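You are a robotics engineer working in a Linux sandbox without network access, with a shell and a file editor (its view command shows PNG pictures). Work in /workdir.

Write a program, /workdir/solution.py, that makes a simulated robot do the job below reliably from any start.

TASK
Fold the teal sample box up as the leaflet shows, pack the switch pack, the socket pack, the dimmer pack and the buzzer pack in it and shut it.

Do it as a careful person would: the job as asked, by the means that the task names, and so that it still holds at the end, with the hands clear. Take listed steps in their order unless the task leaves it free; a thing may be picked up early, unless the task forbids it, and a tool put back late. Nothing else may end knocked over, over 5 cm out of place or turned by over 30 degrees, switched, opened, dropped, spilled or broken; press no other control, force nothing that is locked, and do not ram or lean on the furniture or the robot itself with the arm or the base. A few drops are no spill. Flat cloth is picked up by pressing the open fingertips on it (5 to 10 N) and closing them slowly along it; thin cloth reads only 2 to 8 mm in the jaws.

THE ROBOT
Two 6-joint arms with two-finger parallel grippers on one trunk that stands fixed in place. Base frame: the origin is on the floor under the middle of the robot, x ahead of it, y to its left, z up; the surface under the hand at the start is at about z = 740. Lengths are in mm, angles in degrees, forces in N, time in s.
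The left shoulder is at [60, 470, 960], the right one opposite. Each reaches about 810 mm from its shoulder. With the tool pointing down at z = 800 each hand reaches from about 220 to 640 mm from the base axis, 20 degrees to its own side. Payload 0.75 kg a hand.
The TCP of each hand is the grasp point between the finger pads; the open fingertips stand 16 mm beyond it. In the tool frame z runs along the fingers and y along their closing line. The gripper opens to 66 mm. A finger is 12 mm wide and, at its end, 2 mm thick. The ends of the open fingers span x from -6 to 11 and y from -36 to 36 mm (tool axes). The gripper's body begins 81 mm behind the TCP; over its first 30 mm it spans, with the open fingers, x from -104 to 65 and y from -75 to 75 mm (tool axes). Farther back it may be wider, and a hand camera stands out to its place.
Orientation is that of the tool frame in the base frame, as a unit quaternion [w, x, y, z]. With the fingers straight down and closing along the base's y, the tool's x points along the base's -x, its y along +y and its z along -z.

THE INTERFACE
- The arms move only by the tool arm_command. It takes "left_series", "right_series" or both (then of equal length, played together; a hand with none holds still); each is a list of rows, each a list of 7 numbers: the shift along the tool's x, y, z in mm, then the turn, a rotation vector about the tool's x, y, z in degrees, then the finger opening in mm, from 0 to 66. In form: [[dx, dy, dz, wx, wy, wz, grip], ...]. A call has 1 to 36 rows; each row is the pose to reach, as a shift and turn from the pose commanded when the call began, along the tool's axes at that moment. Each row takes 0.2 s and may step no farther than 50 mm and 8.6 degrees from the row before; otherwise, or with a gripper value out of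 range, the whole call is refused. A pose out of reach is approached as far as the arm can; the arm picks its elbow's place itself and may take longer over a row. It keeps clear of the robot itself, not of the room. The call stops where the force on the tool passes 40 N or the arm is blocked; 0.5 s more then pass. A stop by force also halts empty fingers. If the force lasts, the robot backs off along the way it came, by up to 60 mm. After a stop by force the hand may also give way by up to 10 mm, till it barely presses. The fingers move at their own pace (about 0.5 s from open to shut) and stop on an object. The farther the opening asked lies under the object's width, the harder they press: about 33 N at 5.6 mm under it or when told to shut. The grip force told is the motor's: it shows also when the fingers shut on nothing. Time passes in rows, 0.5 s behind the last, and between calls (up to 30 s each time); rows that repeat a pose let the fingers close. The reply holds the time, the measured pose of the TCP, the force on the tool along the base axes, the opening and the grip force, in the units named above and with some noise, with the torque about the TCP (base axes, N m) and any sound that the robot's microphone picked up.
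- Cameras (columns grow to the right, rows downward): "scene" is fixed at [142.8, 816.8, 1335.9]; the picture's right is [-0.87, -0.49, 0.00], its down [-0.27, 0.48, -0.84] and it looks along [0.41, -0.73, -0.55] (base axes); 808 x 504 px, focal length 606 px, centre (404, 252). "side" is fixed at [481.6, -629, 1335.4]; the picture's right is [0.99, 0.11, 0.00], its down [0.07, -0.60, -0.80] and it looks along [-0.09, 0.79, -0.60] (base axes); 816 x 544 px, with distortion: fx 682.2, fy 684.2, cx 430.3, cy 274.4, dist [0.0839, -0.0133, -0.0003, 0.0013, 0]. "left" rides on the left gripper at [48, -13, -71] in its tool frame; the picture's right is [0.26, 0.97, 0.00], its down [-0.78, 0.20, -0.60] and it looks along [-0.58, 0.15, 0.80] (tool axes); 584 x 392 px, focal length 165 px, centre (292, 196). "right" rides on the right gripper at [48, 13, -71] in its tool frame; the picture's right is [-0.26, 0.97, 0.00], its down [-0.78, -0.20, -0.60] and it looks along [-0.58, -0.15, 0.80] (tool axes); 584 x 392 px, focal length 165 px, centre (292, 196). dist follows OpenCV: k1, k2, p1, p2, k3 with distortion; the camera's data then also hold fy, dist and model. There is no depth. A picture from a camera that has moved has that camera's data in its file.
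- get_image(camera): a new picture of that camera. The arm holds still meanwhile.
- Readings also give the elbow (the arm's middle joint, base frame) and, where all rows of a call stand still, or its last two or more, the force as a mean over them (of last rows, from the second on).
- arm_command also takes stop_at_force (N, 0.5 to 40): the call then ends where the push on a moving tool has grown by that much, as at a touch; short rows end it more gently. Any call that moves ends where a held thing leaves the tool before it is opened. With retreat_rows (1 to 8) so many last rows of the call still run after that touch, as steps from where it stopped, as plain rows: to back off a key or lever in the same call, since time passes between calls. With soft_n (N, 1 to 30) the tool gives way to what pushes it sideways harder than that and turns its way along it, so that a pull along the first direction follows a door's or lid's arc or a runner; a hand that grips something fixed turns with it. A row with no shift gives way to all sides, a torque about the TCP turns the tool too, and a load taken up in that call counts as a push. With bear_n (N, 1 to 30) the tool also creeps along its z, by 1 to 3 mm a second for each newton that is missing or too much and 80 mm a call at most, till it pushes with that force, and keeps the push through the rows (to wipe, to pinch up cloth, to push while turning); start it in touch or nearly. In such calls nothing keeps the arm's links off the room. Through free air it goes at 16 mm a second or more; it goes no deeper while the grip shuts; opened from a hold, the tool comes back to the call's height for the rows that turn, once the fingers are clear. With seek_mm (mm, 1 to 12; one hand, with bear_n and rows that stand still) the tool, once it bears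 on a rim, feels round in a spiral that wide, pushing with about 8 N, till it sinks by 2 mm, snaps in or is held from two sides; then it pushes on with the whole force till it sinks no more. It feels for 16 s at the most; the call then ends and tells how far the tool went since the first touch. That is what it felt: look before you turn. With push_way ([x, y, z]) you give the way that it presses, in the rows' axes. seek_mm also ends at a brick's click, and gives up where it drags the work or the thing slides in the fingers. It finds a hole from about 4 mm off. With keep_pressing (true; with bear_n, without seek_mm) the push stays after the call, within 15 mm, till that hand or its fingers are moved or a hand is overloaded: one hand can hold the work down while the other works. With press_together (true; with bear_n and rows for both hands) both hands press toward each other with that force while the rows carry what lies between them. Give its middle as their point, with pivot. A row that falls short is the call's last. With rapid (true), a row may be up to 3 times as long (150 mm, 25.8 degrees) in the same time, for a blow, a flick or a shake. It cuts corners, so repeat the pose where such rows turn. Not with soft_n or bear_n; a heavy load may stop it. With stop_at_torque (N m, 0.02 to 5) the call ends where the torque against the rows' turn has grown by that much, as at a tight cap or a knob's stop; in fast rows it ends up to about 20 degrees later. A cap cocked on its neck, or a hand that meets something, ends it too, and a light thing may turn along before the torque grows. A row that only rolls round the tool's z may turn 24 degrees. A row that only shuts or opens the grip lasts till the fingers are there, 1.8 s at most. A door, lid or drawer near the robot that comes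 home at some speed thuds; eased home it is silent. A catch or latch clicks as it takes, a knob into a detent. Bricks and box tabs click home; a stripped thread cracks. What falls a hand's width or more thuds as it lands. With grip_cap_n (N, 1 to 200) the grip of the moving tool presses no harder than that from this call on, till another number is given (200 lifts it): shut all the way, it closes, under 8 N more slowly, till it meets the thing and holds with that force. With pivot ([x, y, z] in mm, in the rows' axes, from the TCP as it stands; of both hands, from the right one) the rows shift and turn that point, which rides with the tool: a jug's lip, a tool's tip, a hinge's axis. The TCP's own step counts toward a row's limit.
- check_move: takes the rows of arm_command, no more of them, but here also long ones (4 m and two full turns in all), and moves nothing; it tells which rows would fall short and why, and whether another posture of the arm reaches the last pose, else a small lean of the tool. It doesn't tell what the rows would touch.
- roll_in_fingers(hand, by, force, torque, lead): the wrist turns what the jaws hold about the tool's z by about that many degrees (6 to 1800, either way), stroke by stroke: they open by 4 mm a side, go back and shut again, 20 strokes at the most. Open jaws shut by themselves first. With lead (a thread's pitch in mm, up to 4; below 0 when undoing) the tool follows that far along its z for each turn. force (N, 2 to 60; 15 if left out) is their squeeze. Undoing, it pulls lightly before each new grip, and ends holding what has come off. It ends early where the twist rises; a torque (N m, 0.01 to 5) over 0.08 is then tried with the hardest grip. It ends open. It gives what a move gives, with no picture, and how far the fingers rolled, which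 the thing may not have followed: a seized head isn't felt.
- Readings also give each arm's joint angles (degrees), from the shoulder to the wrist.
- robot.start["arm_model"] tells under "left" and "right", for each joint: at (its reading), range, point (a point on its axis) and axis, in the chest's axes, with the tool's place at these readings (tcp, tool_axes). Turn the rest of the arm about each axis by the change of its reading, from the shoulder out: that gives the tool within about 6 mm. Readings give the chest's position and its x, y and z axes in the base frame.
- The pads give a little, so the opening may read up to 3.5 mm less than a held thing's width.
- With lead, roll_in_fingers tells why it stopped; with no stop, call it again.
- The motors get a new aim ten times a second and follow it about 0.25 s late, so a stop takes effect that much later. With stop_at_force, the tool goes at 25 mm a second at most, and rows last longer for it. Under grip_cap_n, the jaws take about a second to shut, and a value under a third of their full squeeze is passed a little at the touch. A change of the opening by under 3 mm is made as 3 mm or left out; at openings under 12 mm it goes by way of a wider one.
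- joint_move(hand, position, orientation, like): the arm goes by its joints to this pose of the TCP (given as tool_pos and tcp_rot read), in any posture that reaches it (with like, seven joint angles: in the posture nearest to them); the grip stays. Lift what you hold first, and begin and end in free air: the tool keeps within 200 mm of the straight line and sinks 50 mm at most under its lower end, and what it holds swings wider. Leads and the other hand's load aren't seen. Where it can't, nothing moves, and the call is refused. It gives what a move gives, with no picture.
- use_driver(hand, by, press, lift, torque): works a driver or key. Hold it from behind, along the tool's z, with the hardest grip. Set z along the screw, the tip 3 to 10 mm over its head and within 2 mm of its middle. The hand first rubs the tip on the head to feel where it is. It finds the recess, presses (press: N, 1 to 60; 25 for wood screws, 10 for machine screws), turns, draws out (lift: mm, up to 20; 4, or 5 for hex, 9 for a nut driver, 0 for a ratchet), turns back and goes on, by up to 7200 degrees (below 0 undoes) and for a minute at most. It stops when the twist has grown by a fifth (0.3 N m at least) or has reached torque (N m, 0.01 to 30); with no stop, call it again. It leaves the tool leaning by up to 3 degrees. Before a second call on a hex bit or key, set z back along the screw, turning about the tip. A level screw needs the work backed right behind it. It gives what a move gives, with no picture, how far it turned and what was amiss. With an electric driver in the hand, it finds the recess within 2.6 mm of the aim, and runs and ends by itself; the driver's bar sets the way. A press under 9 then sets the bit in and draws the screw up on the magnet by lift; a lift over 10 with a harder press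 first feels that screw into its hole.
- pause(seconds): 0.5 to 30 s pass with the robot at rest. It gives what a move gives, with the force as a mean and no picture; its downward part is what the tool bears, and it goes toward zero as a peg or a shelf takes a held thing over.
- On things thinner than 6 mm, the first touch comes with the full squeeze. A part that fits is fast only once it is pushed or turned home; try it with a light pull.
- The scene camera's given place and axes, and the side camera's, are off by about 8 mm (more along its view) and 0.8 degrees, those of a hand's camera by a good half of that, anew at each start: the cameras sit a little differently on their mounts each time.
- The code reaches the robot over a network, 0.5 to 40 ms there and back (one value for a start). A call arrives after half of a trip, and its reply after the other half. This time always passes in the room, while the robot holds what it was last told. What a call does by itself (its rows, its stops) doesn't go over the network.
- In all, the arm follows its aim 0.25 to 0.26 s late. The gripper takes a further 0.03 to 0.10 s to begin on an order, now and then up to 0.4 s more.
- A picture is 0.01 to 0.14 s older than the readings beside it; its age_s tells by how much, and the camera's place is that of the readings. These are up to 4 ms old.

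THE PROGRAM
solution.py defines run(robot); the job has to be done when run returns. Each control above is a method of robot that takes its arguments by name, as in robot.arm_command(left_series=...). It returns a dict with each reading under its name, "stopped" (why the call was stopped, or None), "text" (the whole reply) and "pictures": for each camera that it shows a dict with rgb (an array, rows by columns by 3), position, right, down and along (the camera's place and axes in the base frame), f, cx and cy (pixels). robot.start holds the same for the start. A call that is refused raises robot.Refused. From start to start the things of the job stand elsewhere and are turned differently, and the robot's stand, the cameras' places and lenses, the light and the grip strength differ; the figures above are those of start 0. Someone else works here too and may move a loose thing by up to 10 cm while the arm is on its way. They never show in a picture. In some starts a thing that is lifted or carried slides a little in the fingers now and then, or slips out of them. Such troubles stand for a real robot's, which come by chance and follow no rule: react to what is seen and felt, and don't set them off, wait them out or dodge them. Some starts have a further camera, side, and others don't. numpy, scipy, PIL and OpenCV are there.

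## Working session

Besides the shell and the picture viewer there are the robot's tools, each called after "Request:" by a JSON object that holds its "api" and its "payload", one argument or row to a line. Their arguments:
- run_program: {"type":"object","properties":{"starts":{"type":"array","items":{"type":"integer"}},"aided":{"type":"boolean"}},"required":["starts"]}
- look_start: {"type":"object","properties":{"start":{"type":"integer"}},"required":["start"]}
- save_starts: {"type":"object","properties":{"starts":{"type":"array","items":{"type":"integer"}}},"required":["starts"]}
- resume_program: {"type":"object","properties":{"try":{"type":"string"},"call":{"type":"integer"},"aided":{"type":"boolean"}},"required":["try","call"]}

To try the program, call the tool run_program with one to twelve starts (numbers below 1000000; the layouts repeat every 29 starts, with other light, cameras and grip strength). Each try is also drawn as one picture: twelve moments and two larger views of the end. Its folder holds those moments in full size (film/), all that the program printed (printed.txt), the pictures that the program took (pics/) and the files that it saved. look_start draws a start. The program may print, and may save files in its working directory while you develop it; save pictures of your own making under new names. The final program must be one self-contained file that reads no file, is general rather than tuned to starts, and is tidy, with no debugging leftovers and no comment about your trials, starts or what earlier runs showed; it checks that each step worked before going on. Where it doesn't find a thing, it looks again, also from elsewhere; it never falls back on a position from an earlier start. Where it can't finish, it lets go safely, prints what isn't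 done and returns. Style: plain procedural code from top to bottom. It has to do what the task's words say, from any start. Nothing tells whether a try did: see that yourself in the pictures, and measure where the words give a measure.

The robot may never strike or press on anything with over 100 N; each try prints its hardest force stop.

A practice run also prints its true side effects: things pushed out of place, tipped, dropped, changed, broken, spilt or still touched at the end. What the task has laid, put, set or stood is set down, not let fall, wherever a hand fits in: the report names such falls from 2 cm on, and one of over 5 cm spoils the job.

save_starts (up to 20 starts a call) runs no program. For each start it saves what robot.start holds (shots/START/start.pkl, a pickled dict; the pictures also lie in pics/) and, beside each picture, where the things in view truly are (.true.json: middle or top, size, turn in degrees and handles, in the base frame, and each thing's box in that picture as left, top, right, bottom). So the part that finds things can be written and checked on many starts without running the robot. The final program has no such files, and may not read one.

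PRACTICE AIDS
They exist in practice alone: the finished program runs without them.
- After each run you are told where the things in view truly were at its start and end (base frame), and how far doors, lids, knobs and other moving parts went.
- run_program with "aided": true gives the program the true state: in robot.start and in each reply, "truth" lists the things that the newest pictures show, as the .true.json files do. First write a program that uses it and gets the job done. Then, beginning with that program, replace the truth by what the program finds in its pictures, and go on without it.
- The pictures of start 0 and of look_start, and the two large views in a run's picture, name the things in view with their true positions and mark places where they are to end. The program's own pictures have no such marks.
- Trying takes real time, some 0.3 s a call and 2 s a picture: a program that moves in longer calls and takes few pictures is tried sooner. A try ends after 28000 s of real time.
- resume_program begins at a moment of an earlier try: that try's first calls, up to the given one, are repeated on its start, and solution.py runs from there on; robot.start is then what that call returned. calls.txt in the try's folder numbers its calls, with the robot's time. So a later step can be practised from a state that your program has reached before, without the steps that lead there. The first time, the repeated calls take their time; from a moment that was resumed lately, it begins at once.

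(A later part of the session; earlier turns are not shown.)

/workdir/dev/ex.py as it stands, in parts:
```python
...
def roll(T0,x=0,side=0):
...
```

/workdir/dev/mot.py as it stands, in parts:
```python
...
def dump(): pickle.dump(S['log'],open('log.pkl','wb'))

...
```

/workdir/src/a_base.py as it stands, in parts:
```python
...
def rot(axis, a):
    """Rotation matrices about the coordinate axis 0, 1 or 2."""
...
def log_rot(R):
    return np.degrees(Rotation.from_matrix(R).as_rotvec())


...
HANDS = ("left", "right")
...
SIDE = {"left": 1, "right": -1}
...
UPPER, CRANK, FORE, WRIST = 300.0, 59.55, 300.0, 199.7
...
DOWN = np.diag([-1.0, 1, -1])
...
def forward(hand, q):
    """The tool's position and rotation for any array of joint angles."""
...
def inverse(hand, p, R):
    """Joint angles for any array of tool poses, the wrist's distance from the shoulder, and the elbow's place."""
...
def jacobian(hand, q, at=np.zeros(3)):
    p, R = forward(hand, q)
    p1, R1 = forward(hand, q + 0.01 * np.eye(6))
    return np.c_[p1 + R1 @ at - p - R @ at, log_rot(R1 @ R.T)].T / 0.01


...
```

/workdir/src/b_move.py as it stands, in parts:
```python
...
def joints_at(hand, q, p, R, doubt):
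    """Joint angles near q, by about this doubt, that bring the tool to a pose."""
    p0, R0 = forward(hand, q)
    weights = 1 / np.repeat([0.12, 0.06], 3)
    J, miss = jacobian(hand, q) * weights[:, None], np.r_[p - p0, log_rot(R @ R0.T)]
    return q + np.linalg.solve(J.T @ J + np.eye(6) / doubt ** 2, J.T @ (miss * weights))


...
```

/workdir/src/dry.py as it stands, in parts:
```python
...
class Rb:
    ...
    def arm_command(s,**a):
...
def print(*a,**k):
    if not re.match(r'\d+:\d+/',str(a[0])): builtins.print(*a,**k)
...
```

```bash
cd /workdir/src; cat lg.sh; W=190 sh lg.sh 050_start6 266 345 'free_path|crept' 
```

```text
#!/bin/bash
# lg.sh run from to [extra filter]
awk -v a=$2 -v b=$3 '$1+0>=a && $1+0<=b' /workdir/runs/$1*/log.txt | grep -v "free_path\|crept\|settle:${4:+\|$4}" | sed 's/np.float64//g;s/ 0\.[0-9]s$//;s/ t[0-9]* / /;s/  */ /g;s/ | *$//' | cut -c1-${W:-150}
266 track left d[0.4 -0.3 -0.3] at 372.3 159.3 -3.1 n92 s0.91 RB=86/86~0.5
266 STEP 6 roll the front wall over
267 let_up:1282 r +[-58 -170 74] -[-58 -170 74] e5.2 w0.0 F19
268 travel:1261 r +[-52 -470 239] -[-49 -535 239] e5.1 w65.9 F14
268 plan_for inner wall ('left', (1, 0), None)
269 travel:1261 l +[2 -113 88] -[2 -179 88] e2.8 w65.4 F26
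270 track left d[-0.3 -0.9 -0.0] at 372.1 158.4 -3.1 n95 s0.88 
271 lever:1638 l +[1 -114 14] -[1 -179 11] e1.9 w65.4 F23
272 lever:1643 l +[2 -114 9] -[2 -180 7] e3.6 w65.4 F9
276 lever:1645 l +[-0 -110 4] -[-0 -175 1] e1.6 w65.3 F27
277 lever:1646 l +[-1 -110 4] -[-1 -173 1] e1.5 w62.9 F12 | 372 160 y-3 z2 t0 IW=-0 
278 lever:1652 l +[0 -113 5] -[-0 -153 41] e0.3 w54.1 F17 | 372 163 y-3 z2 t0 WT=34 IW=14 
279 lever:1656 l +[-2 -110 5] -[-2 -161 32] e3.2 w57.9 F14 | WT=12 IW=0 
280 lever:1659 l +[-1 -114 90] -[-1 -180 89] e2.2 w65.9 F9
281 track left d[-0.1 4.5 -0.3] at 372.0 162.9 -3.4 n100 s0.92 WT=13/12~1.4
281 plan_for inner wall ('left', (1, 0), None)
282 lever:1638 l +[2 -114 29] -[2 -180 30] e5.0 w65.9 F8
283 lever:1643 l +[0 -114 10] -[0 -180 11] e4.2 w65.9 F7
285 lever:1645 l +[0 -110 4] -[0 -175 3] e1.9 w65.9 F26
286 lever:1646 l +[0 -109 4] -[0 -173 3] e1.0 w63.4 F21
287 lever:1652 l +[1 -110 5] -[0 -152 42] e2.4 w56.2 F22 | WT=48 IW=15 
288 lever:1656 l +[-3 -111 4] -[-2 -163 25] e3.3 w56.2 F12 | 372 167 y-4 z2 t0 WT=31 IW=7 
289 lever:1659 l +[-4 -107 86] -[-4 -173 86] e7.2 w65.9 F7 | 371 172 y-5 z2 t0 WT=22 IW=3 
290 track left d[-0.4 8.5 -1.3] at 371.6 171.3 -4.7 n101 s0.93 WT=25/22~1.2
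290 better_spot ([], [array([320., 140., 15.])]) 1.7s
291 travel:1261 l +[102 2 80] -[65 2 80] e4.2 w36.6 F21
292 track left d[0.8 1.2 -0.2] at 372.4 172.5 -4.9 n56 s0.81 
293 slide_box:1553 l +[105 -0 73] -[69 -0 73] e5.1 w36.6 F7
294 pinch:1478 l +[101 1 16] -[64 1 16] e3.3 w36.6 F7
298 pinch:1480 l +[85 1 19] -[83 1 19] e1.6 w1.9 F16 | RS=89 
299 slide_box:1555 l +[32 -7 19] -[31 -8 19] e1.6 w1.9 F19 | 322 139 y15 z2 t0 
300 slide_box:1559 l +[102 3 94] -[72 3 94] e3.8 w29.9 F9 | RS=84 
301 track left d[0.5 -1.1 0.1] at 321.4 139.5 15.1 n65 s0.81 WT=26/22
301 plan_for roll ('right', (1, 0, -20), ((-25, 30, 3.0), 45, 25, 90)) 2.5s
302 travel:1261 l +[-24 28 81] -[-24 28 81] e4.1 w0.0 F15
303 track left d[0.5 -1.1 0.1] at 321.9 138.4 15.2 n67 s0.86 WT=26/22
304 hold_down:1604 l +[-23 31 11] -[-23 31 11] e3.1 w0.0 F11
307 hold_down:1607 l +[-25 33 4] -[-25 33 4] e3.1 w0.0 F28 | 322 139 y15 z1 t0 
308 travel:1261 r +[-1 -189 74] -[-1 -189 74] e1.6 w0.0 F15
309 track right d[-0.7 0.9 0.9] at 321.1 139.3 16.1 n82 s0.85 
310 roll_over:1726 r +[-1 -191 5] -[-1 -191 5] e1.4 w0.0 F15
313 roll_over:1728 r +[4 -81 89] -[4 -81 89] e5.1 w0.0 F19 | 321 139 y15 z1 t0 FW=55 WT=47 IW=12 
314 follow:330 r +[4 -60 89] -[11 -93 69] e5.3 w39.0 F8 | LS=80 LF=85 RF=86 FW=72 WT=45 IW=11 
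315 follow:330 r +[2 -64 84] -[9 -97 65] e5.3 w38.9 F19
316 follow:330 r +[0 -50 84] -[9 -85 61] e7.0 w43.0 F17 | RS=83 LF=88 RF=88 FW=82 WT=42 IW=10 
317 follow:330 r +[0 -46 83] -[9 -81 59] e9.0 w43.0 F7 | FW=84 
318 follow:330 r +[-0 -40 76] -[9 -78 51] e10.6 w46.6 F11 | LF=94 RF=92 FW=89 WT=45 IW=14 
319 follow:330 r +[-0 -42 73] -[9 -80 48] e9.3 w46.7 F9 | WT=46 
320 follow:330 r +[-0 -38 67] -[8 -76 42] e10.3 w46.7 F19 | LS=82 LF=98 RF=98 FW=91 WT=53 IW=17 
321 follow:330 r +[-0 -35 57] -[8 -75 35] e10.0 w46.4 F24 | LS=83 WT=54 IW=36 
322 let_up:1282 l +[-10 40 73] -[-10 40 73] e2.8 w0.0 F10
323 follow:330 r +[3 -32 49] -[8 -72 33] e13.0 w43.5 F23 | 322 139 y15 z1 t0 LF=96 RF=96 WT=48 IW=57 
324 follow:330 r +[2 -32 47] -[8 -72 31] e11.2 w43.7 F22 | LF=94 RF=94 WT=51 IW=58 
325 follow:330 r +[1 -37 42] -[4 -73 32] e13.1 w38.2 F19 | 321 139 y15 z1 t0 LS=85 RS=85 LF=92 RF=92 FW=89 WT=56 IW=66 
326 follow:330 r +[-1 -34 38] -[2 -71 28] e9.3 w38.2 F21 | LF=94 RF=94 FW=91 WT=57 IW=67 
327 follow:330 r +[-1 -39 28] -[0 -71 24] e8.4 w32.2 F23 | 320 141 y15 z1 t0 LS=86 RS=86 LF=89 RF=89 FW=88 WT=59 IW=84 
329 follow:330 r +[-3 -47 18] -[-3 -70 16] e4.3 w22.9 F24 | 319 140 y15 z1 t0 FW=89 IW=101 
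330 follow:330 r +[-1 -51 22] -[-0 -74 21] e2.5 w23.4 F9 | 322 136 y16 z5 t1 WT=58 
331 follow:330 r +[0 -56 32] -[0 -70 31] e13.4 w14.2 F29 | 323 140 y16 z13 t4 LS=88 RS=88 WT=60 IW=111 
333 follow:330 r +[2 -56 24] -[2 -70 23] e13.0 w14.1 F28 | 324 140 y16 z6 t3 IW=112 BW=1 
334 squeeze_shut:1738 r +[2 -49 47] -[2 -69 47] e7.5 w19.4 F14 | 323 140 y16 z23 t6 WT=53 IW=110 
335 squeeze_shut:1739 r +[3 -59 46] -[3 -67 46] e6.8 w8.2 F28 | 324 143 y16 z28 t1 FW=90 WT=60 IW=119 BW=-2 
336 squeeze_shut:1741 r +[5 -58 42] -[5 -66 42] e15.1 w8.2 F7 | 326 145 y16 z24 t0 
337 squeeze_shut:1741 r +[5 -59 35] -[5 -67 35] e13.7 w8.2 F6 | 326 144 y16 z17 t0 
338 squeeze_shut:1741 r +[5 -58 31] -[5 -66 30] e14.8 w8.2 F6 | 326 145 y16 z13 t0 
339 squeeze_shut:1746 r +[4 -61 34] -[4 -69 34] e5.6 w8.2 F12 | 326 142 y16 z16 t1 
340 squeeze_shut:1747 r +[-4 -52 75] -[-3 -86 76] e20.9 w34.4 F21 | 323 124 y16 z27 t8 FW=83 WT=39 IW=86 BW=2 
341 track right None
341 track right None
342 travel:1261 r +[-72 -5 162] -[-20 -46 162] e12.5 w65.9 F10 | 322 127 y16 z2 t0 LS=81 RS=84 LF=84 RF=85 FW=52 IW=70 BW=-0 
343 track right d[-5.0 -15.7 -1.0] at 316.1 123.6 15.1 n107 s0.57 LS=88/81 RS=79/84 LF=90/84 RF=90/85 FW=90/52 IW=100/70
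343 track right None
343 STEP 7 seat its tabs
344 travel:1261 r +[-130 -411 239] -[-147 -475 237] e4.2 w65.9 F14
344 plan_for seat ('left', (1, 0), None)
345 travel:1261 l +[26 -66 105] -[-24 -66 105] e6.2 w49.8 F19 | WT=34 
```

```bash
cd /workdir/runs; ls | tail -8; ls 050_start6 050_start6/film; sed -n '334,341p' 050_start6/calls.txt | cut -c1-200; grep -n "def rolled\|def roll\|def squeeze" -A28 040_start16/solution.py | tail -75 | cut -c1-170
```

```text
048_start22
048_start6
049_start16
049_start6
050_start1
050_start16
050_start22
050_start6
050_start6:
calls.txt
film
film.png
log.txt
obs.pkl
pics
printed.txt
solution.py
state_1.pkl
state_2.pkl
state_3.pkl
state_4.pkl
state_5.pkl
state_6.pkl
state_7.pkl

050_start6/film:
00_0s.png
01_25s.png
02_54s.png
03_94s.png
04_119s.png
05_154s.png
06_196s.png
07_243s.png
08_303s.png
09_402s.png
10_508s.png
11_600s.png
334 551.5 s arm_command
335 554.3 s arm_command
336 555.2 s arm_command
337 556.1 s arm_command
338 557.1 s arm_command
339 557.8 s arm_command
340 559.8 s arm_command
341 559.8 s get_image
358:def roll(T0,x=0,side=0):
359-    hold('left',[20,30,3],110,25,F=16,s=1)
360-    e=iwpoint(0,T0,0,52);z0=max(4,e[1]-16);Q=lambda a:RP(x,side,a,25)
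361-    jgo('right',*Q([e[0]-14,z0+60]));go(right=[Q([e[0]-14,z0]),Q([e[0]+2,z0])],grip_cap_n=30)
362-    go(right=[Q(iwpoint(h1,h2,h3)+[dy,0]) for h1,h2,h3,dy in ((10,T0,3,-5),(20,T0+3,6,-3),(30,T0+8,9,-1),(45,35,12,0),(60,42,12,0))]);st('60','right')
363-    def P(y,z,lam,yb): return RP(x,side,[y,z],lam,min(66,(y-yb)/cd(lam)),1)
364-    for k in ((-64,84,32,-94),(-54,76,36,-84),(-48,68,36,-79),(-44,60,34,-77),(-42,52,32,-76),(-42,44,28,-75),(-45,36,22,-74)):
365-        go(right=[P(*k)]);st(str(k),'right')
366-    mark('w135')
367-    p,R_=pose('left');go(left=[(p-R_[:,2]*100,R_,0)]);st('free','right')
368-    for k in ((-50,34,12,-72),(-55,36,5,-71),(-59,38,0,-70.5)):
369-        go(right=[P(*k)],hold=1);st(str(k),'right')
370-    mark('shut')
371-    for z in (30,22,14):
372-        go(right=[P(-59.5,z,0,-70.5)],hold=1);st(str(z),'right')
373-    mark('slid');print(S['r']['text'])
374-def servo(h,ws,f=0,n=1,lim=10,gain=.8,**kw):
375-    c=S[h];b=c.get('bias',np.zeros(3))
376-    for i in range(n):
377-        go(**{h:[(p+b,R,g) for p,R,g in (ws if i==0 else ws[-1:])]},free=False,**kw);p,R,g=ws[-1];m,M=meas(h)
378-        e=p+R@(TIP+[0,f*g/2,0])-m-M@(TIP+[0,f*g/2,0]);b=b+gain*e;b*=min(1,lim/np.linalg.norm(b));c['bias']=b
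379-        if np.linalg.norm(e)<1: break
380-def run(robot):
381-    restore(robot)
382-    try:
383-        x,side=-38,24
384-        def P(y,z,lam,yb,sq=0): return RP(x,side,[y,z],lam,min(66,(y-yb)/cd(lam)),1,sq)
385-        go(right=[P(-60.5,26,0,-70.5,10)])
386-        go(right=[P(-50,26,0,-80)],hold=3);go(right=[P(-50,90,0,-80)]);go(right=[hp([-30,-200,150],[0.2,0.1,-1],[0,1,0],30)]);st('free','right');sync();mark('rolled')
```

```bash
cd /workdir/src; for r in "050_start22 345 366" "050_start16 345 381"; do W=140 bash lg.sh $r 'travel\|lever\|track\|plan_for\|hold_down' | grep "roll_over\|follow\|squeeze\|let_up" ; echo; done
```

```text
345 follow:330 r +[3 -45 28] -[3 -70 26] e15.8 w24.9 F12 | 332 134 y0 z1 t0 LS=86 RS=86 LF=90 RF=90 FW=89 WT=46 IW=106 
346 follow:330 r +[1 -46 23] -[1 -71 22] e10.9 w24.9 F31 | 331 133 y0 z1 t0 IW=108 
347 follow:330 r +[-0 -56 21] -[-0 -73 21] e9.8 w16.2 F12 | 330 129 y0 z2 t0 LS=87 RS=87 WT=51 IW=115 
348 squeeze_shut:1738 r +[-0 -53 30] -[-0 -75 30] e11.0 w22.0 F7 | 330 126 y0 z9 t2 WT=44 IW=114 
349 squeeze_shut:1739 r +[1 -65 31] -[1 -73 31] e10.5 w8.1 F34 | 331 128 y0 z13 t1 FW=91 WT=58 IW=122 
350 squeeze_shut:1741 r +[2 -63 26] -[2 -71 26] e3.0 w8.1 F5 | 332 131 y0 z8 t1 
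351 squeeze_shut:1741 r +[1 -63 21] -[1 -71 21] e2.4 w8.1 F8 | 332 131 y0 z3 t1 
352 squeeze_shut:1741 r +[2 -63 20] -[2 -71 20] e3.6 w8.1 F11 | 332 131 y0 z2 t1 
353 squeeze_shut:1746 r +[2 -63 20] -[2 -71 20] e2.2 w8.1 F33
354 squeeze_shut:1747 r +[-1 -47 88] -[-1 -81 88] e7.1 w34.2 F8 | 329 116 y0 z49 t12 FW=86 WT=41 IW=94 BW=2 

350 roll_over:1726 r +[-30 -188 5] -[-30 -188 5] e1.9 w0.0 F12
353 roll_over:1728 r +[-29 -80 89] -[-29 -80 89] e2.1 w0.0 F16 | FW=66 WT=12 IW=32 
354 follow:330 r +[-29 -62 88] -[-29 -95 68] e2.5 w38.9 F13 | FW=80 WT=11 IW=31 
355 follow:330 r +[-29 -50 80] -[-30 -85 55] e1.9 w43.2 F10 | LF=91 RF=90 FW=90 
356 follow:330 r +[-30 -41 74] -[-30 -79 47] e2.6 w46.1 F17 | LF=105 RF=115 FW=94 WT=17 IW=38 
357 follow:330 r +[-29 -36 67] -[-29 -74 42] e5.2 w46.4 F17 | LF=109 RF=124 WT=26 IW=40 
358 follow:330 r +[-30 -36 67] -[-30 -74 41] e6.8 w46.4 F10 | RS=80 LF=107 RF=122 WT=27 IW=42 
359 follow:330 r +[-29 -34 64] -[-29 -74 41] e13.3 w45.7 F30 | RF=123 IW=46 
360 follow:330 r +[-29 -33 62] -[-29 -72 40] e16.4 w45.0 F31 | 319 121 y-1 z1 t0 LF=108 FW=94 WT=28 IW=48 
361 let_up:1282 l +[30 41 78] -[30 41 78] e2.5 w0.0 F14 | 320 123 y-1 z1 t0 LS=78 LF=110 RF=122 RB=71 WT=29 IW=51 
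362 follow:330 r +[-28 -29 59] -[-28 -68 41] e22.9 w42.8 F32 | 320 124 y-1 z1 t0 RF=120 IW=53 
363 follow:330 r +[-28 -29 59] -[-28 -69 41] e22.2 w43.6 F14 | LS=79 LF=111 RF=119 IW=54 
364 follow:330 r +[-28 -29 57] -[-28 -66 45] e29.2 w38.5 F37 | LS=80 RF=110 WT=30 IW=59 
365 follow:330 r +[-28 -29 56] -[-28 -66 45] e28.9 w38.9 F27 | 321 124 y-1 z1 t0 
366 follow:330 r +[-28 -30 55] -[-28 -64 49] e36.8 w34.6 F35 | 321 125 y-1 z1 t0 FW=93 WT=28 IW=64 
367 follow:330 r +[-28 -30 55] -[-28 -64 48] e36.6 w34.6 F35 | LS=81 RS=81 
368 follow:330 r +[-28 -32 54] -[-28 -64 50] e41.8 w32.0 F35 | LF=109 RF=107 WT=17 IW=80 
369 follow:330 r +[-28 -33 54] -[-28 -64 50] e41.5 w31.7 F25 | WT=14 IW=84 
370 follow:330 r +[-28 -36 53] -[-28 -64 51] e44.1 w28.4 F32 | LS=83 RS=82 LF=107 RF=105 WT=10 IW=91 
371 follow:330 r +[-27 -36 53] -[-28 -64 51] e43.9 w28.1 F22 | FW=92 WT=7 IW=94 
372 squeeze_shut:1738 r +[-28 -46 56] -[-28 -68 55] e15.5 w22.0 F23 | 320 125 y-1 z1 t0 LS=80 RS=81 LF=89 RF=90 FW=87 WT=20 IW=82 
373 squeeze_shut:1739 r +[-28 -60 59] -[-28 -60 59] e19.2 w0.0 F22 | 320 127 y-1 z2 t0 IW=68 
374 squeeze_shut:1741 r +[-27 -56 58] -[-27 -56 58] e32.0 w0.0 F28 | 320 127 y-1 z1 t0 LF=95 RF=96 FW=91 WT=27 IW=66 
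375 squeeze_shut:1741 r +[-27 -55 58] -[-27 -55 58] e37.6 w0.0 F33 | LF=96 RF=98 WT=32 IW=60 
376 squeeze_shut:1741 r +[-27 -54 58] -[-27 -54 58] e42.4 w0.0 F37 | LF=97 RF=99 WT=36 IW=55 
377 squeeze_shut:1746 r +[-25 -62 68] -[-25 -62 68] e12.3 w0.0 F19 | 322 134 y-1 z2 t0 LF=86 RF=90 FW=70 WT=18 IW=53 
378 squeeze_shut:1747 r +[-29 -47 89] -[-29 -81 89] e6.1 w33.8 F7 | 321 143 y-2 z2 t0 LS=79 FW=60 
```

```bash
cd /workdir/src; W=130 bash lg.sh 050_start16 283 352 'travel\|plan_for\|hold_down' | grep "WT\|IW\|lever:1645" | head -40;  W=130 bash lg.sh 050_start22 303 344 'travel\|plan_for\|hold_down' | grep "WT\|IW" | head -30
```

```text
291 lever:1645 l +[-31 -111 3] -[-31 -176 0] e1.9 w65.9 F17 | 383 177 y23 z2 t0 
296 lever:1645 l +[-29 -109 2] -[-29 -175 0] e3.2 w65.9 F16
299 lever:1652 l +[-23 -109 4] -[-25 -149 38] e7.5 w51.8 F14 | LS=86 LF=119 IW=5 
302 track left d[-2.3 4.3 -0.2] at 381.4 179.4 22.8 n143 s0.95 WT=4/1~1.6 IW=0/5
307 lever:1645 l +[-31 -110 2] -[-31 -176 -0] e2.0 w65.9 F24 | 381 181 y22 z2 t0 
312 lever:1645 l +[-31 -109 3] -[-31 -174 1] e2.9 w65.9 F13
314 lever:1652 l +[-30 -111 4] -[-30 -149 38] e2.5 w51.5 F13 | 376 191 y22 z2 t0 LS=78 LF=115 WT=11 IW=38 
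315 lever:1656 l +[-31 -106 3] -[-31 -161 25] e5.9 w59.8 F15 | 374 195 y22 z2 t0 LS=76 LF=86 WT=2 IW=16 
317 track left d[-8.4 15.7 -0.5] at 373.0 195.2 22.3 n133 s0.96 WT=17/2~1.4 IW=0/16
319 track left d[1.1 0.7 -0.1] at 374.1 195.8 22.2 n63 s0.80 WT=17/2 IW=0/16
326 track left d[1.0 -2.0 -0.2] at 320.2 120.6 -0.3 n68 s0.78 WT=17/2 IW=0/16
343 track left d[1.9 -1.8 -0.0] at 322.1 118.8 -0.3 n64 s0.91 IW=-0/16
349 track right d[-2.6 1.0 0.5] at 319.5 119.8 0.1 n116 s0.94 RB=87/67 WT=16/2 IW=-0/16
315 lever:1652 l +[0 -112 4] -[-1 -155 42] e0.6 w57.1 F17 | WT=21 IW=34 
316 lever:1656 l +[-3 -109 4] -[-3 -161 32] e4.2 w58.6 F12 | 331 128 y0 z2 t0 WT=5 IW=12 
318 track left d[-0.1 4.2 -0.2] at 333.6 130.4 -0.1 n119 s0.86 WT=16/5~1.4 IW=0/12
320 track left d[0.7 -0.6 -0.1] at 334.3 129.9 -0.1 n74 s0.77 WT=15/5
326 track right d[0.4 2.1 0.7] at 334.8 132.0 0.6 n94 s0.76 RB=87/82 WT=15/5 IW=0/12
330 roll_over:1728 r +[2 -81 90] -[2 -81 90] e3.3 w0.0 F21 | FW=68 WT=16 IW=26 
332 follow:330 r +[2 -49 84] -[7 -85 60] e5.3 w43.2 F17 | LF=92 RF=92 FW=91 WT=15 IW=24 
333 follow:330 r +[1 -49 82] -[5 -84 57] e6.4 w43.2 F9 | WT=17 IW=26 
334 follow:330 r +[1 -41 74] -[5 -79 48] e7.0 w46.1 F18 | LF=105 RF=106 FW=92 WT=24 IW=32 
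335 follow:330 r +[1 -37 67] -[5 -75 41] e8.6 w46.4 F18 | WT=37 IW=33 
336 follow:330 r +[1 -34 60] -[5 -73 37] e11.9 w45.8 F26 | RF=108 WT=46 IW=37 
337 follow:330 r +[1 -33 58] -[5 -73 35] e12.3 w46.1 F11 | IW=41 
338 let_up:1282 l +[5 44 74] -[5 44 74] e1.7 w0.0 F9 | IW=42 
339 follow:330 r +[2 -31 55] -[5 -70 38] e18.5 w42.9 F29 | 331 130 y0 z1 t0 WT=44 IW=47 
341 follow:330 r +[2 -31 53] -[4 -69 42] e25.3 w40.0 F33 | 331 131 y0 z1 t0 LS=82 RS=83 RF=106 WT=38 IW=58 
343 follow:330 r +[3 -32 51] -[5 -67 45] e32.1 w35.1 F37 | 332 133 y0 z1 t0 LF=102 RF=104 WT=28 IW=75 
```

```bash
cd /workdir
cd src; cat mk.py; cat a_base.py > ../solution.py; cat >> ../solution.py <<'EOF'
import pickle
def run(robot):
    rng=np.random.default_rng(1);out=[]
    def rd(r,h): return np.delete(r[h+"_joint angles"],2),np.array(r[h+'_tool_pos']),np.array(r[h+'_tcp_rot']),np.r_[r[h+'_ft_force'],r[h+'_torque']]
    C={h:rd(robot.start,h)[0] for h in HANDS}
    for h in HANDS: out.append((h,C[h].copy(),np.zeros(6),*rd(robot.start,h),0))
    def mv(h,q,hold=0,kind=0):
        n=int(np.abs(q-C[h]).max()/2.5)+1
        for part in np.array_split(np.linspace(C[h],q,n+1)[1:],(n-1)//30+1):
            p0,R0=forward(h,C[h]);rows=[]
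            for x in list(part)+[part[-1]]*hold:
                p,R=forward(h,x);rows.append([*((p-p0)@R0),*log_rot(R0.T@R),40.])
            r=robot.arm_command(**{h+'_series':rows});d=part[-1]-C[h];C[h]=part[-1]
            if r['stopped']: print(r['stopped'])
            out.append((h,C[h].copy(),d,*rd(r,h),kind))
    for h in HANDS:
        s=SIDE[h]
        for x,y,lean in ((330,200,0),(450,120,0),(520,260,20),(330,350,0),(380,20,30),(330,100,-25),(300,340,0)):
            R=rot(0,-lean*s)@DOWN
            q=inverse(h,np.array([x,y*s,900.]),R)[0]
            if inverse(h,np.array([x,y*s,900.]),R)[1]>585: continue
            mv(h,q)
            a=np.array([3,-3,3,4,4,5.])
            for k,d in enumerate((a,0*a,a*[-1,1,-1,1,-1,1],0*a)): mv(h,q+d,hold=2*(k%2),kind=1)
        mv(h,inverse(h,np.array([300,340.*s,990]),DOWN)[0])
    pickle.dump(out,open('band.pkl','wb'))
EOF
```

```text
# mk.py final | mk.py [last] | mk.py last run first
import sys,glob,pickle
a=sys.argv[1:];src=''.join(open(f).read().rstrip()+'\n\n\n' for f in sorted(glob.glob('/workdir/src/[a-h]_*.py'))).rstrip()+'\n'
if a[:1]!=['final']:
    st='';first=0
    if len(a)>1:
        d=glob.glob('/workdir/runs/'+a[1]+'*')[0];first=int(a[2]);b=open(f'{d}/state_{first}.pkl','rb').read();st=b.hex();print('resume',d.split('/')[-1],pickle.loads(b)[0])
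    src+=open('/workdir/src/z_dev.py').read()+f"FIRST,LAST,STATE={first},{int(a[0]) if a else 99},{st!r}\n"
open('/workdir/solution.py','w').write(src)
```

Request:
{"api": "run_program", "payload": {
  "starts": [6,22,16]
}}

```text
start 6: the program ran to its end; ended at 136 s after 72 calls; force stops 0; side effects: none; picture: runs/051_start6/film.png
truly, at the start (base frame, mm): teal sample box middle [391.0, 158.0, 741.0], turned -6.0 degrees; switch pack middle [304.0, -107.0, 755.0], turned -132.0 degrees; teal sample box inside top [391.0, 160.0, 743.0], turned -6.0 degrees; socket pack middle [544.0, -120.0, 755.0], turned -177.0 degrees; dimmer pack middle [444.0, -75.0, 755.0], turned 42.0 degrees; buzzer pack middle [485.0, -195.0, 755.0], turned -10.0 degrees; teal sample box left side middle [283.0, 170.0, 741.0], turned to -0.0 degrees (shut 90.0, open 0.0); teal sample box left front ear middle [272.0, 76.0, 741.0], turned to -0.0 degrees (shut 90.0, open 0.0); teal sample box front wall middle [381.0, 65.0, 741.0], turned to -0.0 degrees (shut 90.0, open 0.0); teal sample box inner wall middle [375.0, 9.0, 741.0], turned to -0.0 degrees (shut 90.0, open 0.0); teal sample box left back ear middle [293.0, 264.0, 741.0], turned to 0.0 degrees (shut 90.0, open 0.0); teal sample box wall top middle [378.0, 36.0, 741.0], turned to -0.0 degrees (shut 90.0, open 0.0); teal sample box back wall middle [401.0, 252.0, 741.0], turned to -0.0 degrees (shut 90.0, open 0.0); teal sample box right side middle [500.0, 146.0, 741.0], turned to -0.0 degrees (shut 90.0, open 0.0); teal sample box right front ear middle [489.0, 52.0, 741.0], turned to -0.0 degrees (shut 90.0, open 0.0); teal sample box left lid wing middle [314.0, 354.0, 741.0], turned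 to 0.0 degrees (shut 90.0, open 0.0)
truly, at the end (base frame, mm): teal sample box middle [391.0, 158.0, 741.0], turned -6.0 degrees; switch pack middle [304.0, -107.0, 755.0], turned -132.0 degrees; teal sample box inside top [391.0, 160.0, 743.0], turned -6.0 degrees; socket pack middle [544.0, -120.0, 755.0], turned -177.0 degrees; dimmer pack middle [444.0, -75.0, 755.0], turned 42.0 degrees; buzzer pack middle [485.0, -195.0, 755.0], turned -10.0 degrees; teal sample box left lid wing middle [314.0, 354.0, 741.0], turned to 0.0 degrees (shut 90.0, open 0.0); teal sample box left back ear middle [293.0, 264.0, 741.0], turned to 0.0 degrees (shut 90.0, open 0.0); teal sample box lid middle [411.0, 341.0, 741.0], turned to -0.0 degrees (shut 90.0, open 0.0); teal sample box back wall middle [401.0, 252.0, 741.0], turned to -0.0 degrees (shut 90.0, open 0.0); teal sample box lid flap middle [420.0, 424.0, 741.0], turned to 0.0 degrees (shut 90.0, open 0.0); teal sample box left side middle [283.0, 170.0, 741.0], turned to -0.0 degrees (shut 90.0, open 0.0); teal sample box right lid wing middle [509.0, 333.0, 741.0], turned to 0.0 degrees (shut 90.0, open 0.0); teal sample box right back ear middle [510.0, 240.0, 741.0], turned to 0.0 degrees (shut 90.0, open 0.0); teal sample box left front ear middle [272.0, 76.0, 741.0], turned to -0.0 degrees (shut 90.0, open 0.0); teal sample box right side middle [500.0, 146.0, 741.0], turned to -0.0 degrees (shut 90.0, open 0.0)
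truly, parts that move: teal sample box left side turns from 90 (shut) to 0 (open) degrees: -0 at the start, -0 to -0 on the way, -0 at the end; teal sample box left front ear turns from 90 (shut) to 0 (open) degrees: -0 at the start, -0 to -0 on the way, -0 at the end; teal sample box front wall turns from 90 (shut) to 0 (open) degrees: -0 at the start, -0 to -0 on the way, -0 at the end; teal sample box inner wall turns from 90 (shut) to 0 (open) degrees: -0 at the start, -0 to -0 on the way, -0 at the end; teal sample box left back ear turns from 90 (shut) to 0 (open) degrees: 0 at the start, 0 to 0 on the way, 0 at the end; teal sample box wall top turns from 90 (shut) to 0 (open) degrees: -0 at the start, -0 to -0 on the way, -0 at the end; teal sample box back wall turns from 90 (shut) to 0 (open) degrees: -0 at the start, -0 to -0 on the way, -0 at the end; teal sample box right side turns from 90 (shut) to 0 (open) degrees: -0 at the start, -0 to -0 on the way, -0 at the end

start 22: the program ran to its end; ended at 140 s after 73 calls; force stops 0; side effects: none; picture: runs/051_start22/film.png
truly, at the start (base frame, mm): teal sample box middle [428.0, 41.0, 741.0], turned 14.0 degrees; switch pack middle [501.0, -218.0, 755.0], turned -112.0 degrees; teal sample box inside top [428.0, 43.0, 743.0], turned 14.0 degrees; socket pack middle [313.0, -176.0, 755.0], turned 165.0 degrees; dimmer pack middle [417.0, -245.0, 755.0], turned -53.0 degrees; buzzer pack middle [458.0, -336.0, 755.0], turned -139.0 degrees; teal sample box left side middle [322.0, 14.0, 741.0], turned to -0.0 degrees (shut 90.0, open 0.0); teal sample box left back ear middle [299.0, 105.0, 741.0], turned to 0.0 degrees (shut 90.0, open 0.0); teal sample box left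 front ear middle [346.0, -78.0, 741.0], turned to -0.0 degrees (shut 90.0, open 0.0); teal sample box back wall middle [405.0, 133.0, 741.0], turned to -0.0 degrees (shut 90.0, open 0.0); teal sample box front wall middle [452.0, -50.0, 741.0], turned to -0.0 degrees (shut 90.0, open 0.0); teal sample box left lid wing middle [287.0, 197.0, 741.0], turned to 0.0 degrees (shut 90.0, open 0.0); teal sample box wall top middle [459.0, -78.0, 741.0], turned to -0.0 degrees (shut 90.0, open 0.0); teal sample box inner wall middle [466.0, -105.0, 741.0], turned to -0.0 degrees (shut 90.0, open 0.0); teal sample box lid middle [383.0, 219.0, 741.0], turned to -0.0 degrees (shut 90.0, open 0.0); teal sample box right side middle [534.0, 68.0, 741.0], turned to -0.0 degrees (shut 90.0, open 0.0)
truly, at the end (base frame, mm): teal sample box middle [428.0, 41.0, 741.0], turned 14.0 degrees; switch pack middle [501.0, -218.0, 755.0], turned -112.0 degrees; teal sample box inside top [428.0, 43.0, 743.0], turned 14.0 degrees; socket pack middle [313.0, -176.0, 755.0], turned 165.0 degrees; dimmer pack middle [417.0, -245.0, 755.0], turned -53.0 degrees; buzzer pack middle [458.0, -336.0, 755.0], turned -139.0 degrees; teal sample box lid flap middle [362.0, 301.0, 741.0], turned to 0.0 degrees (shut 90.0, open 0.0); teal sample box left lid wing middle [287.0, 197.0, 741.0], turned to 0.0 degrees (shut 90.0, open 0.0); teal sample box lid middle [383.0, 219.0, 741.0], turned to -0.0 degrees (shut 90.0, open 0.0); teal sample box right lid wing middle [477.0, 246.0, 741.0], turned to 0.0 degrees (shut 90.0, open 0.0); teal sample box back wall middle [405.0, 133.0, 741.0], turned to -0.0 degrees (shut 90.0, open 0.0); teal sample box left back ear middle [299.0, 105.0, 741.0],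 turned to 0.0 degrees (shut 90.0, open 0.0); teal sample box left front ear middle [346.0, -78.0, 741.0], turned to -0.0 degrees (shut 90.0, open 0.0); teal sample box right back ear middle [510.0, 159.0, 741.0], turned to 0.0 degrees (shut 90.0, open 0.0); teal sample box inner wall middle [466.0, -105.0, 741.0], turned to -0.0 degrees (shut 90.0, open 0.0); teal sample box wall top middle [459.0, -78.0, 741.0], turned to -0.0 degrees (shut 90.0, open 0.0)
truly, parts that move: teal sample box left side turns from 90 (shut) to 0 (open) degrees: -0 at the start, -0 to -0 on the way, -0 at the end; teal sample box left back ear turns from 90 (shut) to 0 (open) degrees: 0 at the start, 0 to 0 on the way, 0 at the end; teal sample box left front ear turns from 90 (shut) to 0 (open) degrees: -0 at the start, -0 to -0 on the way, -0 at the end; teal sample box back wall turns from 90 (shut) to 0 (open) degrees: -0 at the start, -0 to -0 on the way, -0 at the end; teal sample box front wall turns from 90 (shut) to 0 (open) degrees: -0 at the start, -0 to -0 on the way, -0 at the end; teal sample box left lid wing turns from 90 (shut) to 0 (open) degrees: 0 at the start, 0 to 0 on the way, 0 at the end; teal sample box wall top turns from 90 (shut) to 0 (open) degrees: -0 at the start, -0 to -0 on the way, -0 at the end; teal sample box inner wall turns from 90 (shut) to 0 (open) degrees: -0 at the start, -0 to -0 on the way, -0 at the end

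start 16: the program ran to its end; ended at 137 s after 72 calls; force stops 0; side effects: none; picture: runs/051_start16/film.png
truly, at the start (base frame, mm): teal sample box middle [423.0, 178.0, 741.0], turned 14.0 degrees; switch pack middle [312.0, -122.0, 755.0], turned -141.0 degrees; teal sample box inside top [422.0, 179.0, 743.0], turned 14.0 degrees; socket pack middle [529.0, -322.0, 755.0], turned -31.0 degrees; dimmer pack middle [405.0, -119.0, 755.0], turned 99.0 degrees; buzzer pack middle [434.0, -339.0, 755.0], turned 89.0 degrees; teal sample box left front ear middle [340.0, 59.0, 741.0], turned to -0.0 degrees (shut 90.0, open 0.0); teal sample box left side middle [317.0, 151.0, 741.0], turned to -0.0 degrees (shut 90.0, open 0.0); teal sample box front wall middle [446.0, 86.0, 741.0], turned to -0.0 degrees (shut 90.0, open 0.0); teal sample box left back ear middle [294.0, 242.0, 741.0], turned to 0.0 degrees (shut 90.0, open 0.0); teal sample box wall top middle [453.0, 59.0, 741.0], turned to -0.0 degrees (shut 90.0, open 0.0); teal sample box inner wall middle [460.0, 32.0, 741.0], turned to -0.0 degrees (shut 90.0, open 0.0); teal sample box back wall middle [399.0, 269.0, 741.0], turned to -0.0 degrees (shut 90.0, open 0.0); teal sample box left lid wing middle [282.0, 334.0, 741.0], turned to 0.0 degrees (shut 90.0, open 0.0); teal sample box right front ear middle [552.0, 113.0, 741.0], turned to -0.0 degrees (shut 90.0, open 0.0); teal sample box right side middle [528.0, 205.0, 741.0], turned to -0.0 degrees (shut 90.0, open 0.0)
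truly, at the end (base frame, mm): teal sample box middle [423.0, 178.0, 741.0], turned 14.0 degrees; switch pack middle [312.0, -122.0, 755.0], turned -141.0 degrees; teal sample box inside top [422.0, 179.0, 743.0], turned 14.0 degrees; socket pack middle [529.0, -322.0, 755.0], turned -31.0 degrees; dimmer pack middle [405.0, -119.0, 755.0], turned 99.0 degrees; buzzer pack middle [434.0, -339.0, 755.0], turned 89.0 degrees; teal sample box left lid wing middle [282.0, 334.0, 741.0], turned to 0.0 degrees (shut 90.0, open 0.0); teal sample box lid middle [378.0, 355.0, 741.0], turned to -0.0 degrees (shut 90.0, open 0.0); teal sample box left back ear middle [294.0, 242.0, 741.0], turned to 0.0 degrees (shut 90.0, open 0.0); teal sample box lid flap middle [357.0, 437.0, 741.0], turned to 0.0 degrees (shut 90.0, open 0.0); teal sample box back wall middle [399.0, 269.0, 741.0], turned to -0.0 degrees (shut 90.0, open 0.0); teal sample box right lid wing middle [472.0, 383.0, 741.0], turned to 0.0 degrees (shut 90.0, open 0.0); teal sample box left side middle [317.0, 151.0, 741.0], turned to -0.0 degrees (shut 90.0, open 0.0); teal sample box right back ear middle [505.0, 295.0, 741.0], turned to 0.0 degrees (shut 90.0, open 0.0); teal sample box right side middle [528.0, 205.0, 741.0], turned to -0.0 degrees (shut 90.0, open 0.0); teal sample box left front ear middle [340.0, 59.0, 741.0], turned to -0.0 degrees (shut 90.0, open 0.0)
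truly, parts that move: teal sample box left front ear turns from 90 (shut) to 0 (open) degrees: -0 at the start, -0 to -0 on the way, -0 at the end; teal sample box left side turns from 90 (shut) to 0 (open) degrees: -0 at the start, -0 to -0 on the way, -0 at the end; teal sample box front wall turns from 90 (shut) to 0 (open) degrees: -0 at the start, -0 to -0 on the way, -0 at the end; teal sample box left back ear turns from 90 (shut) to 0 (open) degrees: 0 at the start, 0 to 0 on the way, 0 at the end; teal sample box wall top turns from 90 (shut) to 0 (open) degrees: -0 at the start, -0 to -0 on the way, -0 at the end; teal sample box inner wall turns from 90 (shut) to 0 (open) degrees: -0 at the start, -0 to -0 on the way, -0 at the end; teal sample box back wall turns from 90 (shut) to 0 (open) degrees: -0 at the start, -0 to -0 on the way, -0 at the end; teal sample box left lid wing turns from 90 (shut) to 0 (open) degrees: 0 at the start, 0 to 0 on the way, 0 at the end
```

```bash
cd /workdir/src; cat > /workdir/dev/band.py <<'EOF'
import pickle,sys
exec(open('/workdir/src/a_base.py').read()+open('/workdir/src/b_move.py').read())
np.set_printoptions(precision=2,suppress=True,linewidth=200)
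def load(st):
    O=[]
    for h,c,d,q,p,qt,w,k in pickle.load(open(f'/workdir/runs/051_start{st}/band.pkl','rb')):
        q=joints_at(h,q,p,Rotation.from_quat(np.roll(qt,-1)).as_matrix(),.035)
        J=jacobian(h,q);J=np.r_[J[:3]/1000*57.296,J[3:]]
        O.append((h,c,d,q,J.T@w,k))
    return O
if __name__=='__main__':
  for st in (6,22,16):
    O=load(st)
    for h in HANDS:
        o=[x for x in O if x[0]==h and x[5]]
        e=np.array([x[3]-x[1] for x in o]);t=np.array([x[4] for x in o]);sg=np.sign([x[2] for x in o])
        print(st,h,'half band',-(e*sg).mean(0),'sd',(e+sg*-(e*sg).mean(0)).std(0),'| tau',(t*sg).mean(0),'sd',(t-sg*(t*sg).mean(0)).std(0),'mean',t.mean(0))
  O=load(6)
  for x in [x for x in O if x[0]=='right'][:16]: print(x[3].round(),np.sign(x[2]).astype(int),x[3]-x[1],x[4])
EOF
python3 /workdir/dev/band.py
```

```text
6 left half band [0.15 0.95 0.38 0.2  0.37 0.15] sd [0.17 0.39 0.33 0.32 0.29 0.31] | tau [-0.39 -0.95 -3.49 -0.08 -2.05 -0.05] sd [0.53 1.76 1.42 0.24 1.47 0.03] mean [-0.13  0.41 -0.08 -0.05 -0.25 -0.01]
6 right half band [0.16 1.07 0.57 0.19 0.17 0.18] sd [0.17 0.41 0.29 0.4  0.25 0.28] | tau [-0.38 -1.04 -3.56 -0.14 -2.04 -0.06] sd [0.52 1.83 1.62 0.25 1.69 0.04] mean [-0.05  0.66  0.12 -0.03 -0.19 -0.01]
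22 left half band [0.12 1.08 0.49 0.14 0.23 0.3 ] sd [0.15 0.35 0.32 0.37 0.23 0.35] | tau [-0.36 -0.99 -3.48 -0.15 -2.04 -0.07] sd [0.51 1.77 1.55 0.24 1.62 0.03] mean [-0.05  0.5   0.13 -0.02 -0.15  0.  ]
22 right half band [0.11 1.07 0.45 0.17 0.25 0.2 ] sd [0.13 0.44 0.26 0.3  0.17 0.27] | tau [-0.36 -0.97 -3.22 -0.09 -1.92 -0.06] sd [0.49 1.63 1.63 0.23 1.67 0.03] mean [-0.08  0.58  0.16 -0.04 -0.16 -0.  ]
16 left half band [0.09 0.98 0.42 0.15 0.34 0.24] sd [0.18 0.32 0.26 0.35 0.21 0.38] | tau [-0.42 -0.81 -3.48 -0.12 -2.08 -0.07] sd [0.6  1.73 1.71 0.22 1.64 0.04] mean [-0.07  0.52  0.07 -0.04 -0.19 -0.  ]
16 right half band [0.14 0.98 0.34 0.2  0.35 0.18] sd [0.13 0.5  0.28 0.27 0.25 0.24] | tau [-0.3  -0.83 -2.74 -0.12 -1.7  -0.06] sd [0.5  1.47 1.98 0.2  1.78 0.03] mean [-0.05  0.68  0.34 -0.01 -0.03 -0.  ]
[38. 17. 83.  0. 80. 38.] [0 0 0 0 0 0] [ 0.   -0.02 -0.03  0.   -0.03 -0.  ] [-0.29 -0.33 -0.33 -0.09 -0.1  -0.  ]
[ 45.  13. 106.  -0.  62.  45.] [ 1 -1  1  1 -1  1] [-0.26  1.2  -0.72 -0.02  0.64  0.02] [-0.02  0.13 -4.88  0.06 -3.07 -0.  ]
[ 48.  10. 109.   3.  66.  50.] [ 1 -1  1  1  1  1] [-0.18  1.06 -0.72 -0.51 -0.02 -0.2 ] [-0.12  0.34 -4.37 -0.06 -3.34 -0.06]
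[ 45.  11. 108.  -0.  62.  46.] [-1  1 -1 -1 -1 -1] [ 0.36 -0.86  0.63 -0.11  0.13  0.54] [0.38 1.3  5.08 0.34 3.03 0.1 ]
[ 42.  10. 105.   4.  58.  50.] [-1 -1 -1  1 -1  1] [ 0.42  1.17  0.57 -0.5   0.27  0.02] [ 0.47  3.32  2.78 -0.04  0.68 -0.07]
[ 45.  11. 106.  -0.  61.  45.] [ 1  1  1 -1  1 -1] [-0.03 -0.68 -0.44 -0.01 -0.33  0.41] [-0.25 -2.5  -2.74  0.08 -0.6   0.09]
[42. 37. 65. -0. 78. 42.] [-1  1 -1 -1  1 -1] [ 0.16 -0.85  0.53 -0.02 -0.19  0.19] [0.66 2.46 6.65 0.24 4.41 0.04]
[45. 37. 66.  3. 83. 47.] [ 1 -1  1  1  1  1] [-0.    2.21 -1.47 -0.56  0.45  0.14] [-0.19 -0.61 -6.12 -0.05 -5.21 -0.05]
[42. 37. 64.  0. 79. 42.] [-1  1 -1 -1 -1 -1] [ 0.31 -0.64  0.3   0.    0.5   0.3 ] [-0.31  2.13  6.25  0.05  4.65  0.06]
[39. 37. 62.  4. 75. 47.] [-1 -1 -1  1 -1  1] [ 0.27  1.93  0.43 -0.22  0.44 -0.11] [ 0.18  3.84  2.43 -0.16  0.53 -0.06]
[42. 37. 64. -0. 78. 42.] [ 1  1  1 -1  1 -1] [ 0.2  -0.68 -0.55 -0.12 -0.    0.33] [-0.09 -2.66 -2.37  0.1  -0.95  0.03]
[18. 31. 80. 21. 66. 10.] [-1 -1  1  1 -1 -1] [ 0.42  1.48 -0.48 -0.3   0.44  0.56] [-1.19 -0.09 -5.07  0.2  -3.7  -0.05]
[20. 28. 83. 25. 69. 13.] [ 1 -1  1  1  1  1] [-0.25  1.5  -0.21  0.31 -0.31 -0.62] [-1.61  0.17 -5.11  0.22 -4.21 -0.06]
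[17. 29. 81. 22. 66.  9.] [-1  1 -1 -1 -1 -1] [ 0.08 -0.8   0.53  0.49  0.42  0.04] [ 1.41  1.79  6.02 -0.32  4.04  0.05]
[14. 29. 78. 26. 62. 13.] [-1 -1 -1  1 -1  1] [-0.04  1.93  0.52  0.5   0.5  -0.66] [ 0.11  3.78  2.7  -0.7   0.68 -0.1 ]
[17. 29. 80. 22. 65.  9.] [ 1  1  1 -1  1 -1] [-0.1  -0.78 -0.38  0.46 -0.3   0.03] [-0.51 -2.46 -2.44  0.37 -1.02  0.06]
```

```bash
cd /workdir/dev; cat > band2.py <<'EOF'
from band import *
def load2(st):
    O=[]
    for h,c,d,q,p,qt,w,k in pickle.load(open(f'/workdir/runs/051_start{st}/band.pkl','rb')):
        q=joints_at(h,q,p,Rotation.from_quat(np.roll(qt,-1)).as_matrix(),.035);O.append((h,c,d,q,w,k))
    return O
O=load2(6)
for h,c,d,q,w,k in [x for x in O if x[0]=='right'][1:17]:
    J=jacobian(h,q,np.array([0,0,-WRIST]));J=np.r_[J[:3]/1000*57.296,J[3:]]
    print(np.sign(d).astype(int),q-c,w[:3].round(),w[3:],J[:3].T@w[:3],(J[3:].T@w[3:]))
EOF
python3 band2.py | sed 's/  */ /g'
```

```text
[ 1 -1 1 1 -1 1] [-0.26 1.2 -0.72 -0.02 0.64 0.02] [12. 12. -2.] [-0.15 0.27 0. ] [-0.03 3.2 -1.81 -0. 0. -0. ] [ 0. 0.3 0.3 0.07 0.3 -0. ]
[ 1 -1 1 1 1 1] [-0.18 1.06 -0.72 -0.51 -0.02 -0.2 ] [10. 11. -4.] [ 0.18 -0.27 0.05] [-0.01 3.67 -1.04 0. 0. 0. ] [ 0.05 -0.31 -0.31 -0.09 -0.31 -0.06]
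[-1 1 -1 -1 -1 -1] [ 0.36 -0.86 0.63 -0.11 0.13 0.54] [-10. -9. -0.] [-0.19 0.29 -0.1 ] [ 0.49 -1.73 2.04 0. -0. -0. ] [-0.1 0.34 0.34 0.11 0.34 0.1 ]
[-1 -1 -1 1 -1 1] [ 0.42 1.17 0.57 -0.5 0.27 0.02] [-1. 0. -7.] [-0.28 0.14 0.07] [0.36 2.65 2.11 0. 0. 0. ] [ 0.07 0.29 0.29 -0.13 0.29 -0.07]
[ 1 1 1 -1 1 -1] [-0.03 -0.68 -0.44 -0.01 -0.33 0.41] [3. 2. 6.] [ 0.01 0.17 -0.09] [-0.16 -1.91 -2.15 0. 0. 0. ] [-0.09 0.11 0.11 0.15 0.11 0.09]
[-1 1 -1 -1 1 -1] [ 0.16 -0.85 0.53 -0.02 -0.19 0.19] [-18. -15. -3.] [ 0.18 -0.24 -0.04] [ 0.7 -1.95 2.23 0. 0. 0. ] [-0.04 -0.3 -0.3 -0.02 -0.3 0.04]
[ 1 -1 1 1 1 1] [-0. 2.21 -1.47 -0.56 0.45 0.14] [17. 17. -2.] [ 0.15 -0.3 0.04] [ 0.06 4.59 -0.92 0. 0. -0. ] [ 0.04 -0.32 -0.32 -0.11 -0.32 -0.05]
[-1 1 -1 -1 -1 -1] [ 0.31 -0.64 0.3 0. 0.5 0.3 ] [-16. -15. -1.] [-0.14 0.35 -0.06] [-0.25 -2.52 1.61 0. -0. -0. ] [-0.06 0.35 0.35 0.14 0.35 0.06]
[-1 -1 -1 1 -1 1] [ 0.27 1.93 0.43 -0.22 0.44 -0.11] [-0. 0. -6.] [-0.28 0.18 0.07] [ 0.1 3.31 1.91 -0. -0. -0. ] [ 0.07 0.32 0.32 -0.11 0.32 -0.06]
[ 1 1 1 -1 1 -1] [ 0.2 -0.68 -0.55 -0.12 -0. 0.33] [2. 2. 4.] [ 0.28 -0.13 -0.03] [-0.06 -1.71 -1.42 -0. -0. -0. ] [-0.03 -0.28 -0.28 0.12 -0.28 0.03]
[-1 -1 1 1 -1 -1] [ 0.42 1.48 -0.48 -0.3 0.44 0.56] [19. 6. -2.] [-0.16 0.19 0.12] [-0.02 3.42 -1.56 -0. -0. -0. ] [ 0.12 0.23 0.23 -0.13 0.24 -0.05]
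[ 1 -1 1 1 1 1] [-0.25 1.5 -0.21 0.31 -0.31 -0.62] [18. 7. -3.] [-0.04 -0.34 -0.07] [ 0.02 4.04 -1.24 0. 0. -0. ] [-0.07 -0.31 -0.31 -0.12 -0.33 -0.06]
[-1 1 -1 -1 -1 -1] [ 0.08 -0.8 0.53 0.49 0.42 0.04] [-18. -5. -1.] [0.08 0.34 0.07] [ 0.08 -2.05 2.18 -0. -0. -0. ] [0.07 0.3 0.3 0.14 0.33 0.05]
[-1 -1 -1 1 -1 1] [-0.04 1.93 0.52 0.5 0.5 -0.66] [-1. -0. -7.] [-0.16 0.24 0.2 ] [-0.14 3.05 1.97 -0. -0. -0. ] [ 0.2 0.27 0.27 -0.15 0.32 -0.1 ]
[ 1 1 1 -1 1 -1] [-0.1 -0.78 -0.38 0.46 -0.3 0.03] [3. 1. 4.] [ 0.12 -0.25 -0.16] [-0.13 -1.48 -1.45 -0. -0. -0. ] [-0.16 -0.27 -0.27 0.09 -0.31 0.06]
[ 1 -1 1 -1 -1 1] [-0.48 1.21 -0.67 0.8 -0.12 -0.95] [14. 5. -2.] [-0.03 0.3 -0.01] [-0.39 2.59 -2.1 0. 0. -0. ] [-0.01 0.29 0.29 0.08 0.29 0.01]
```

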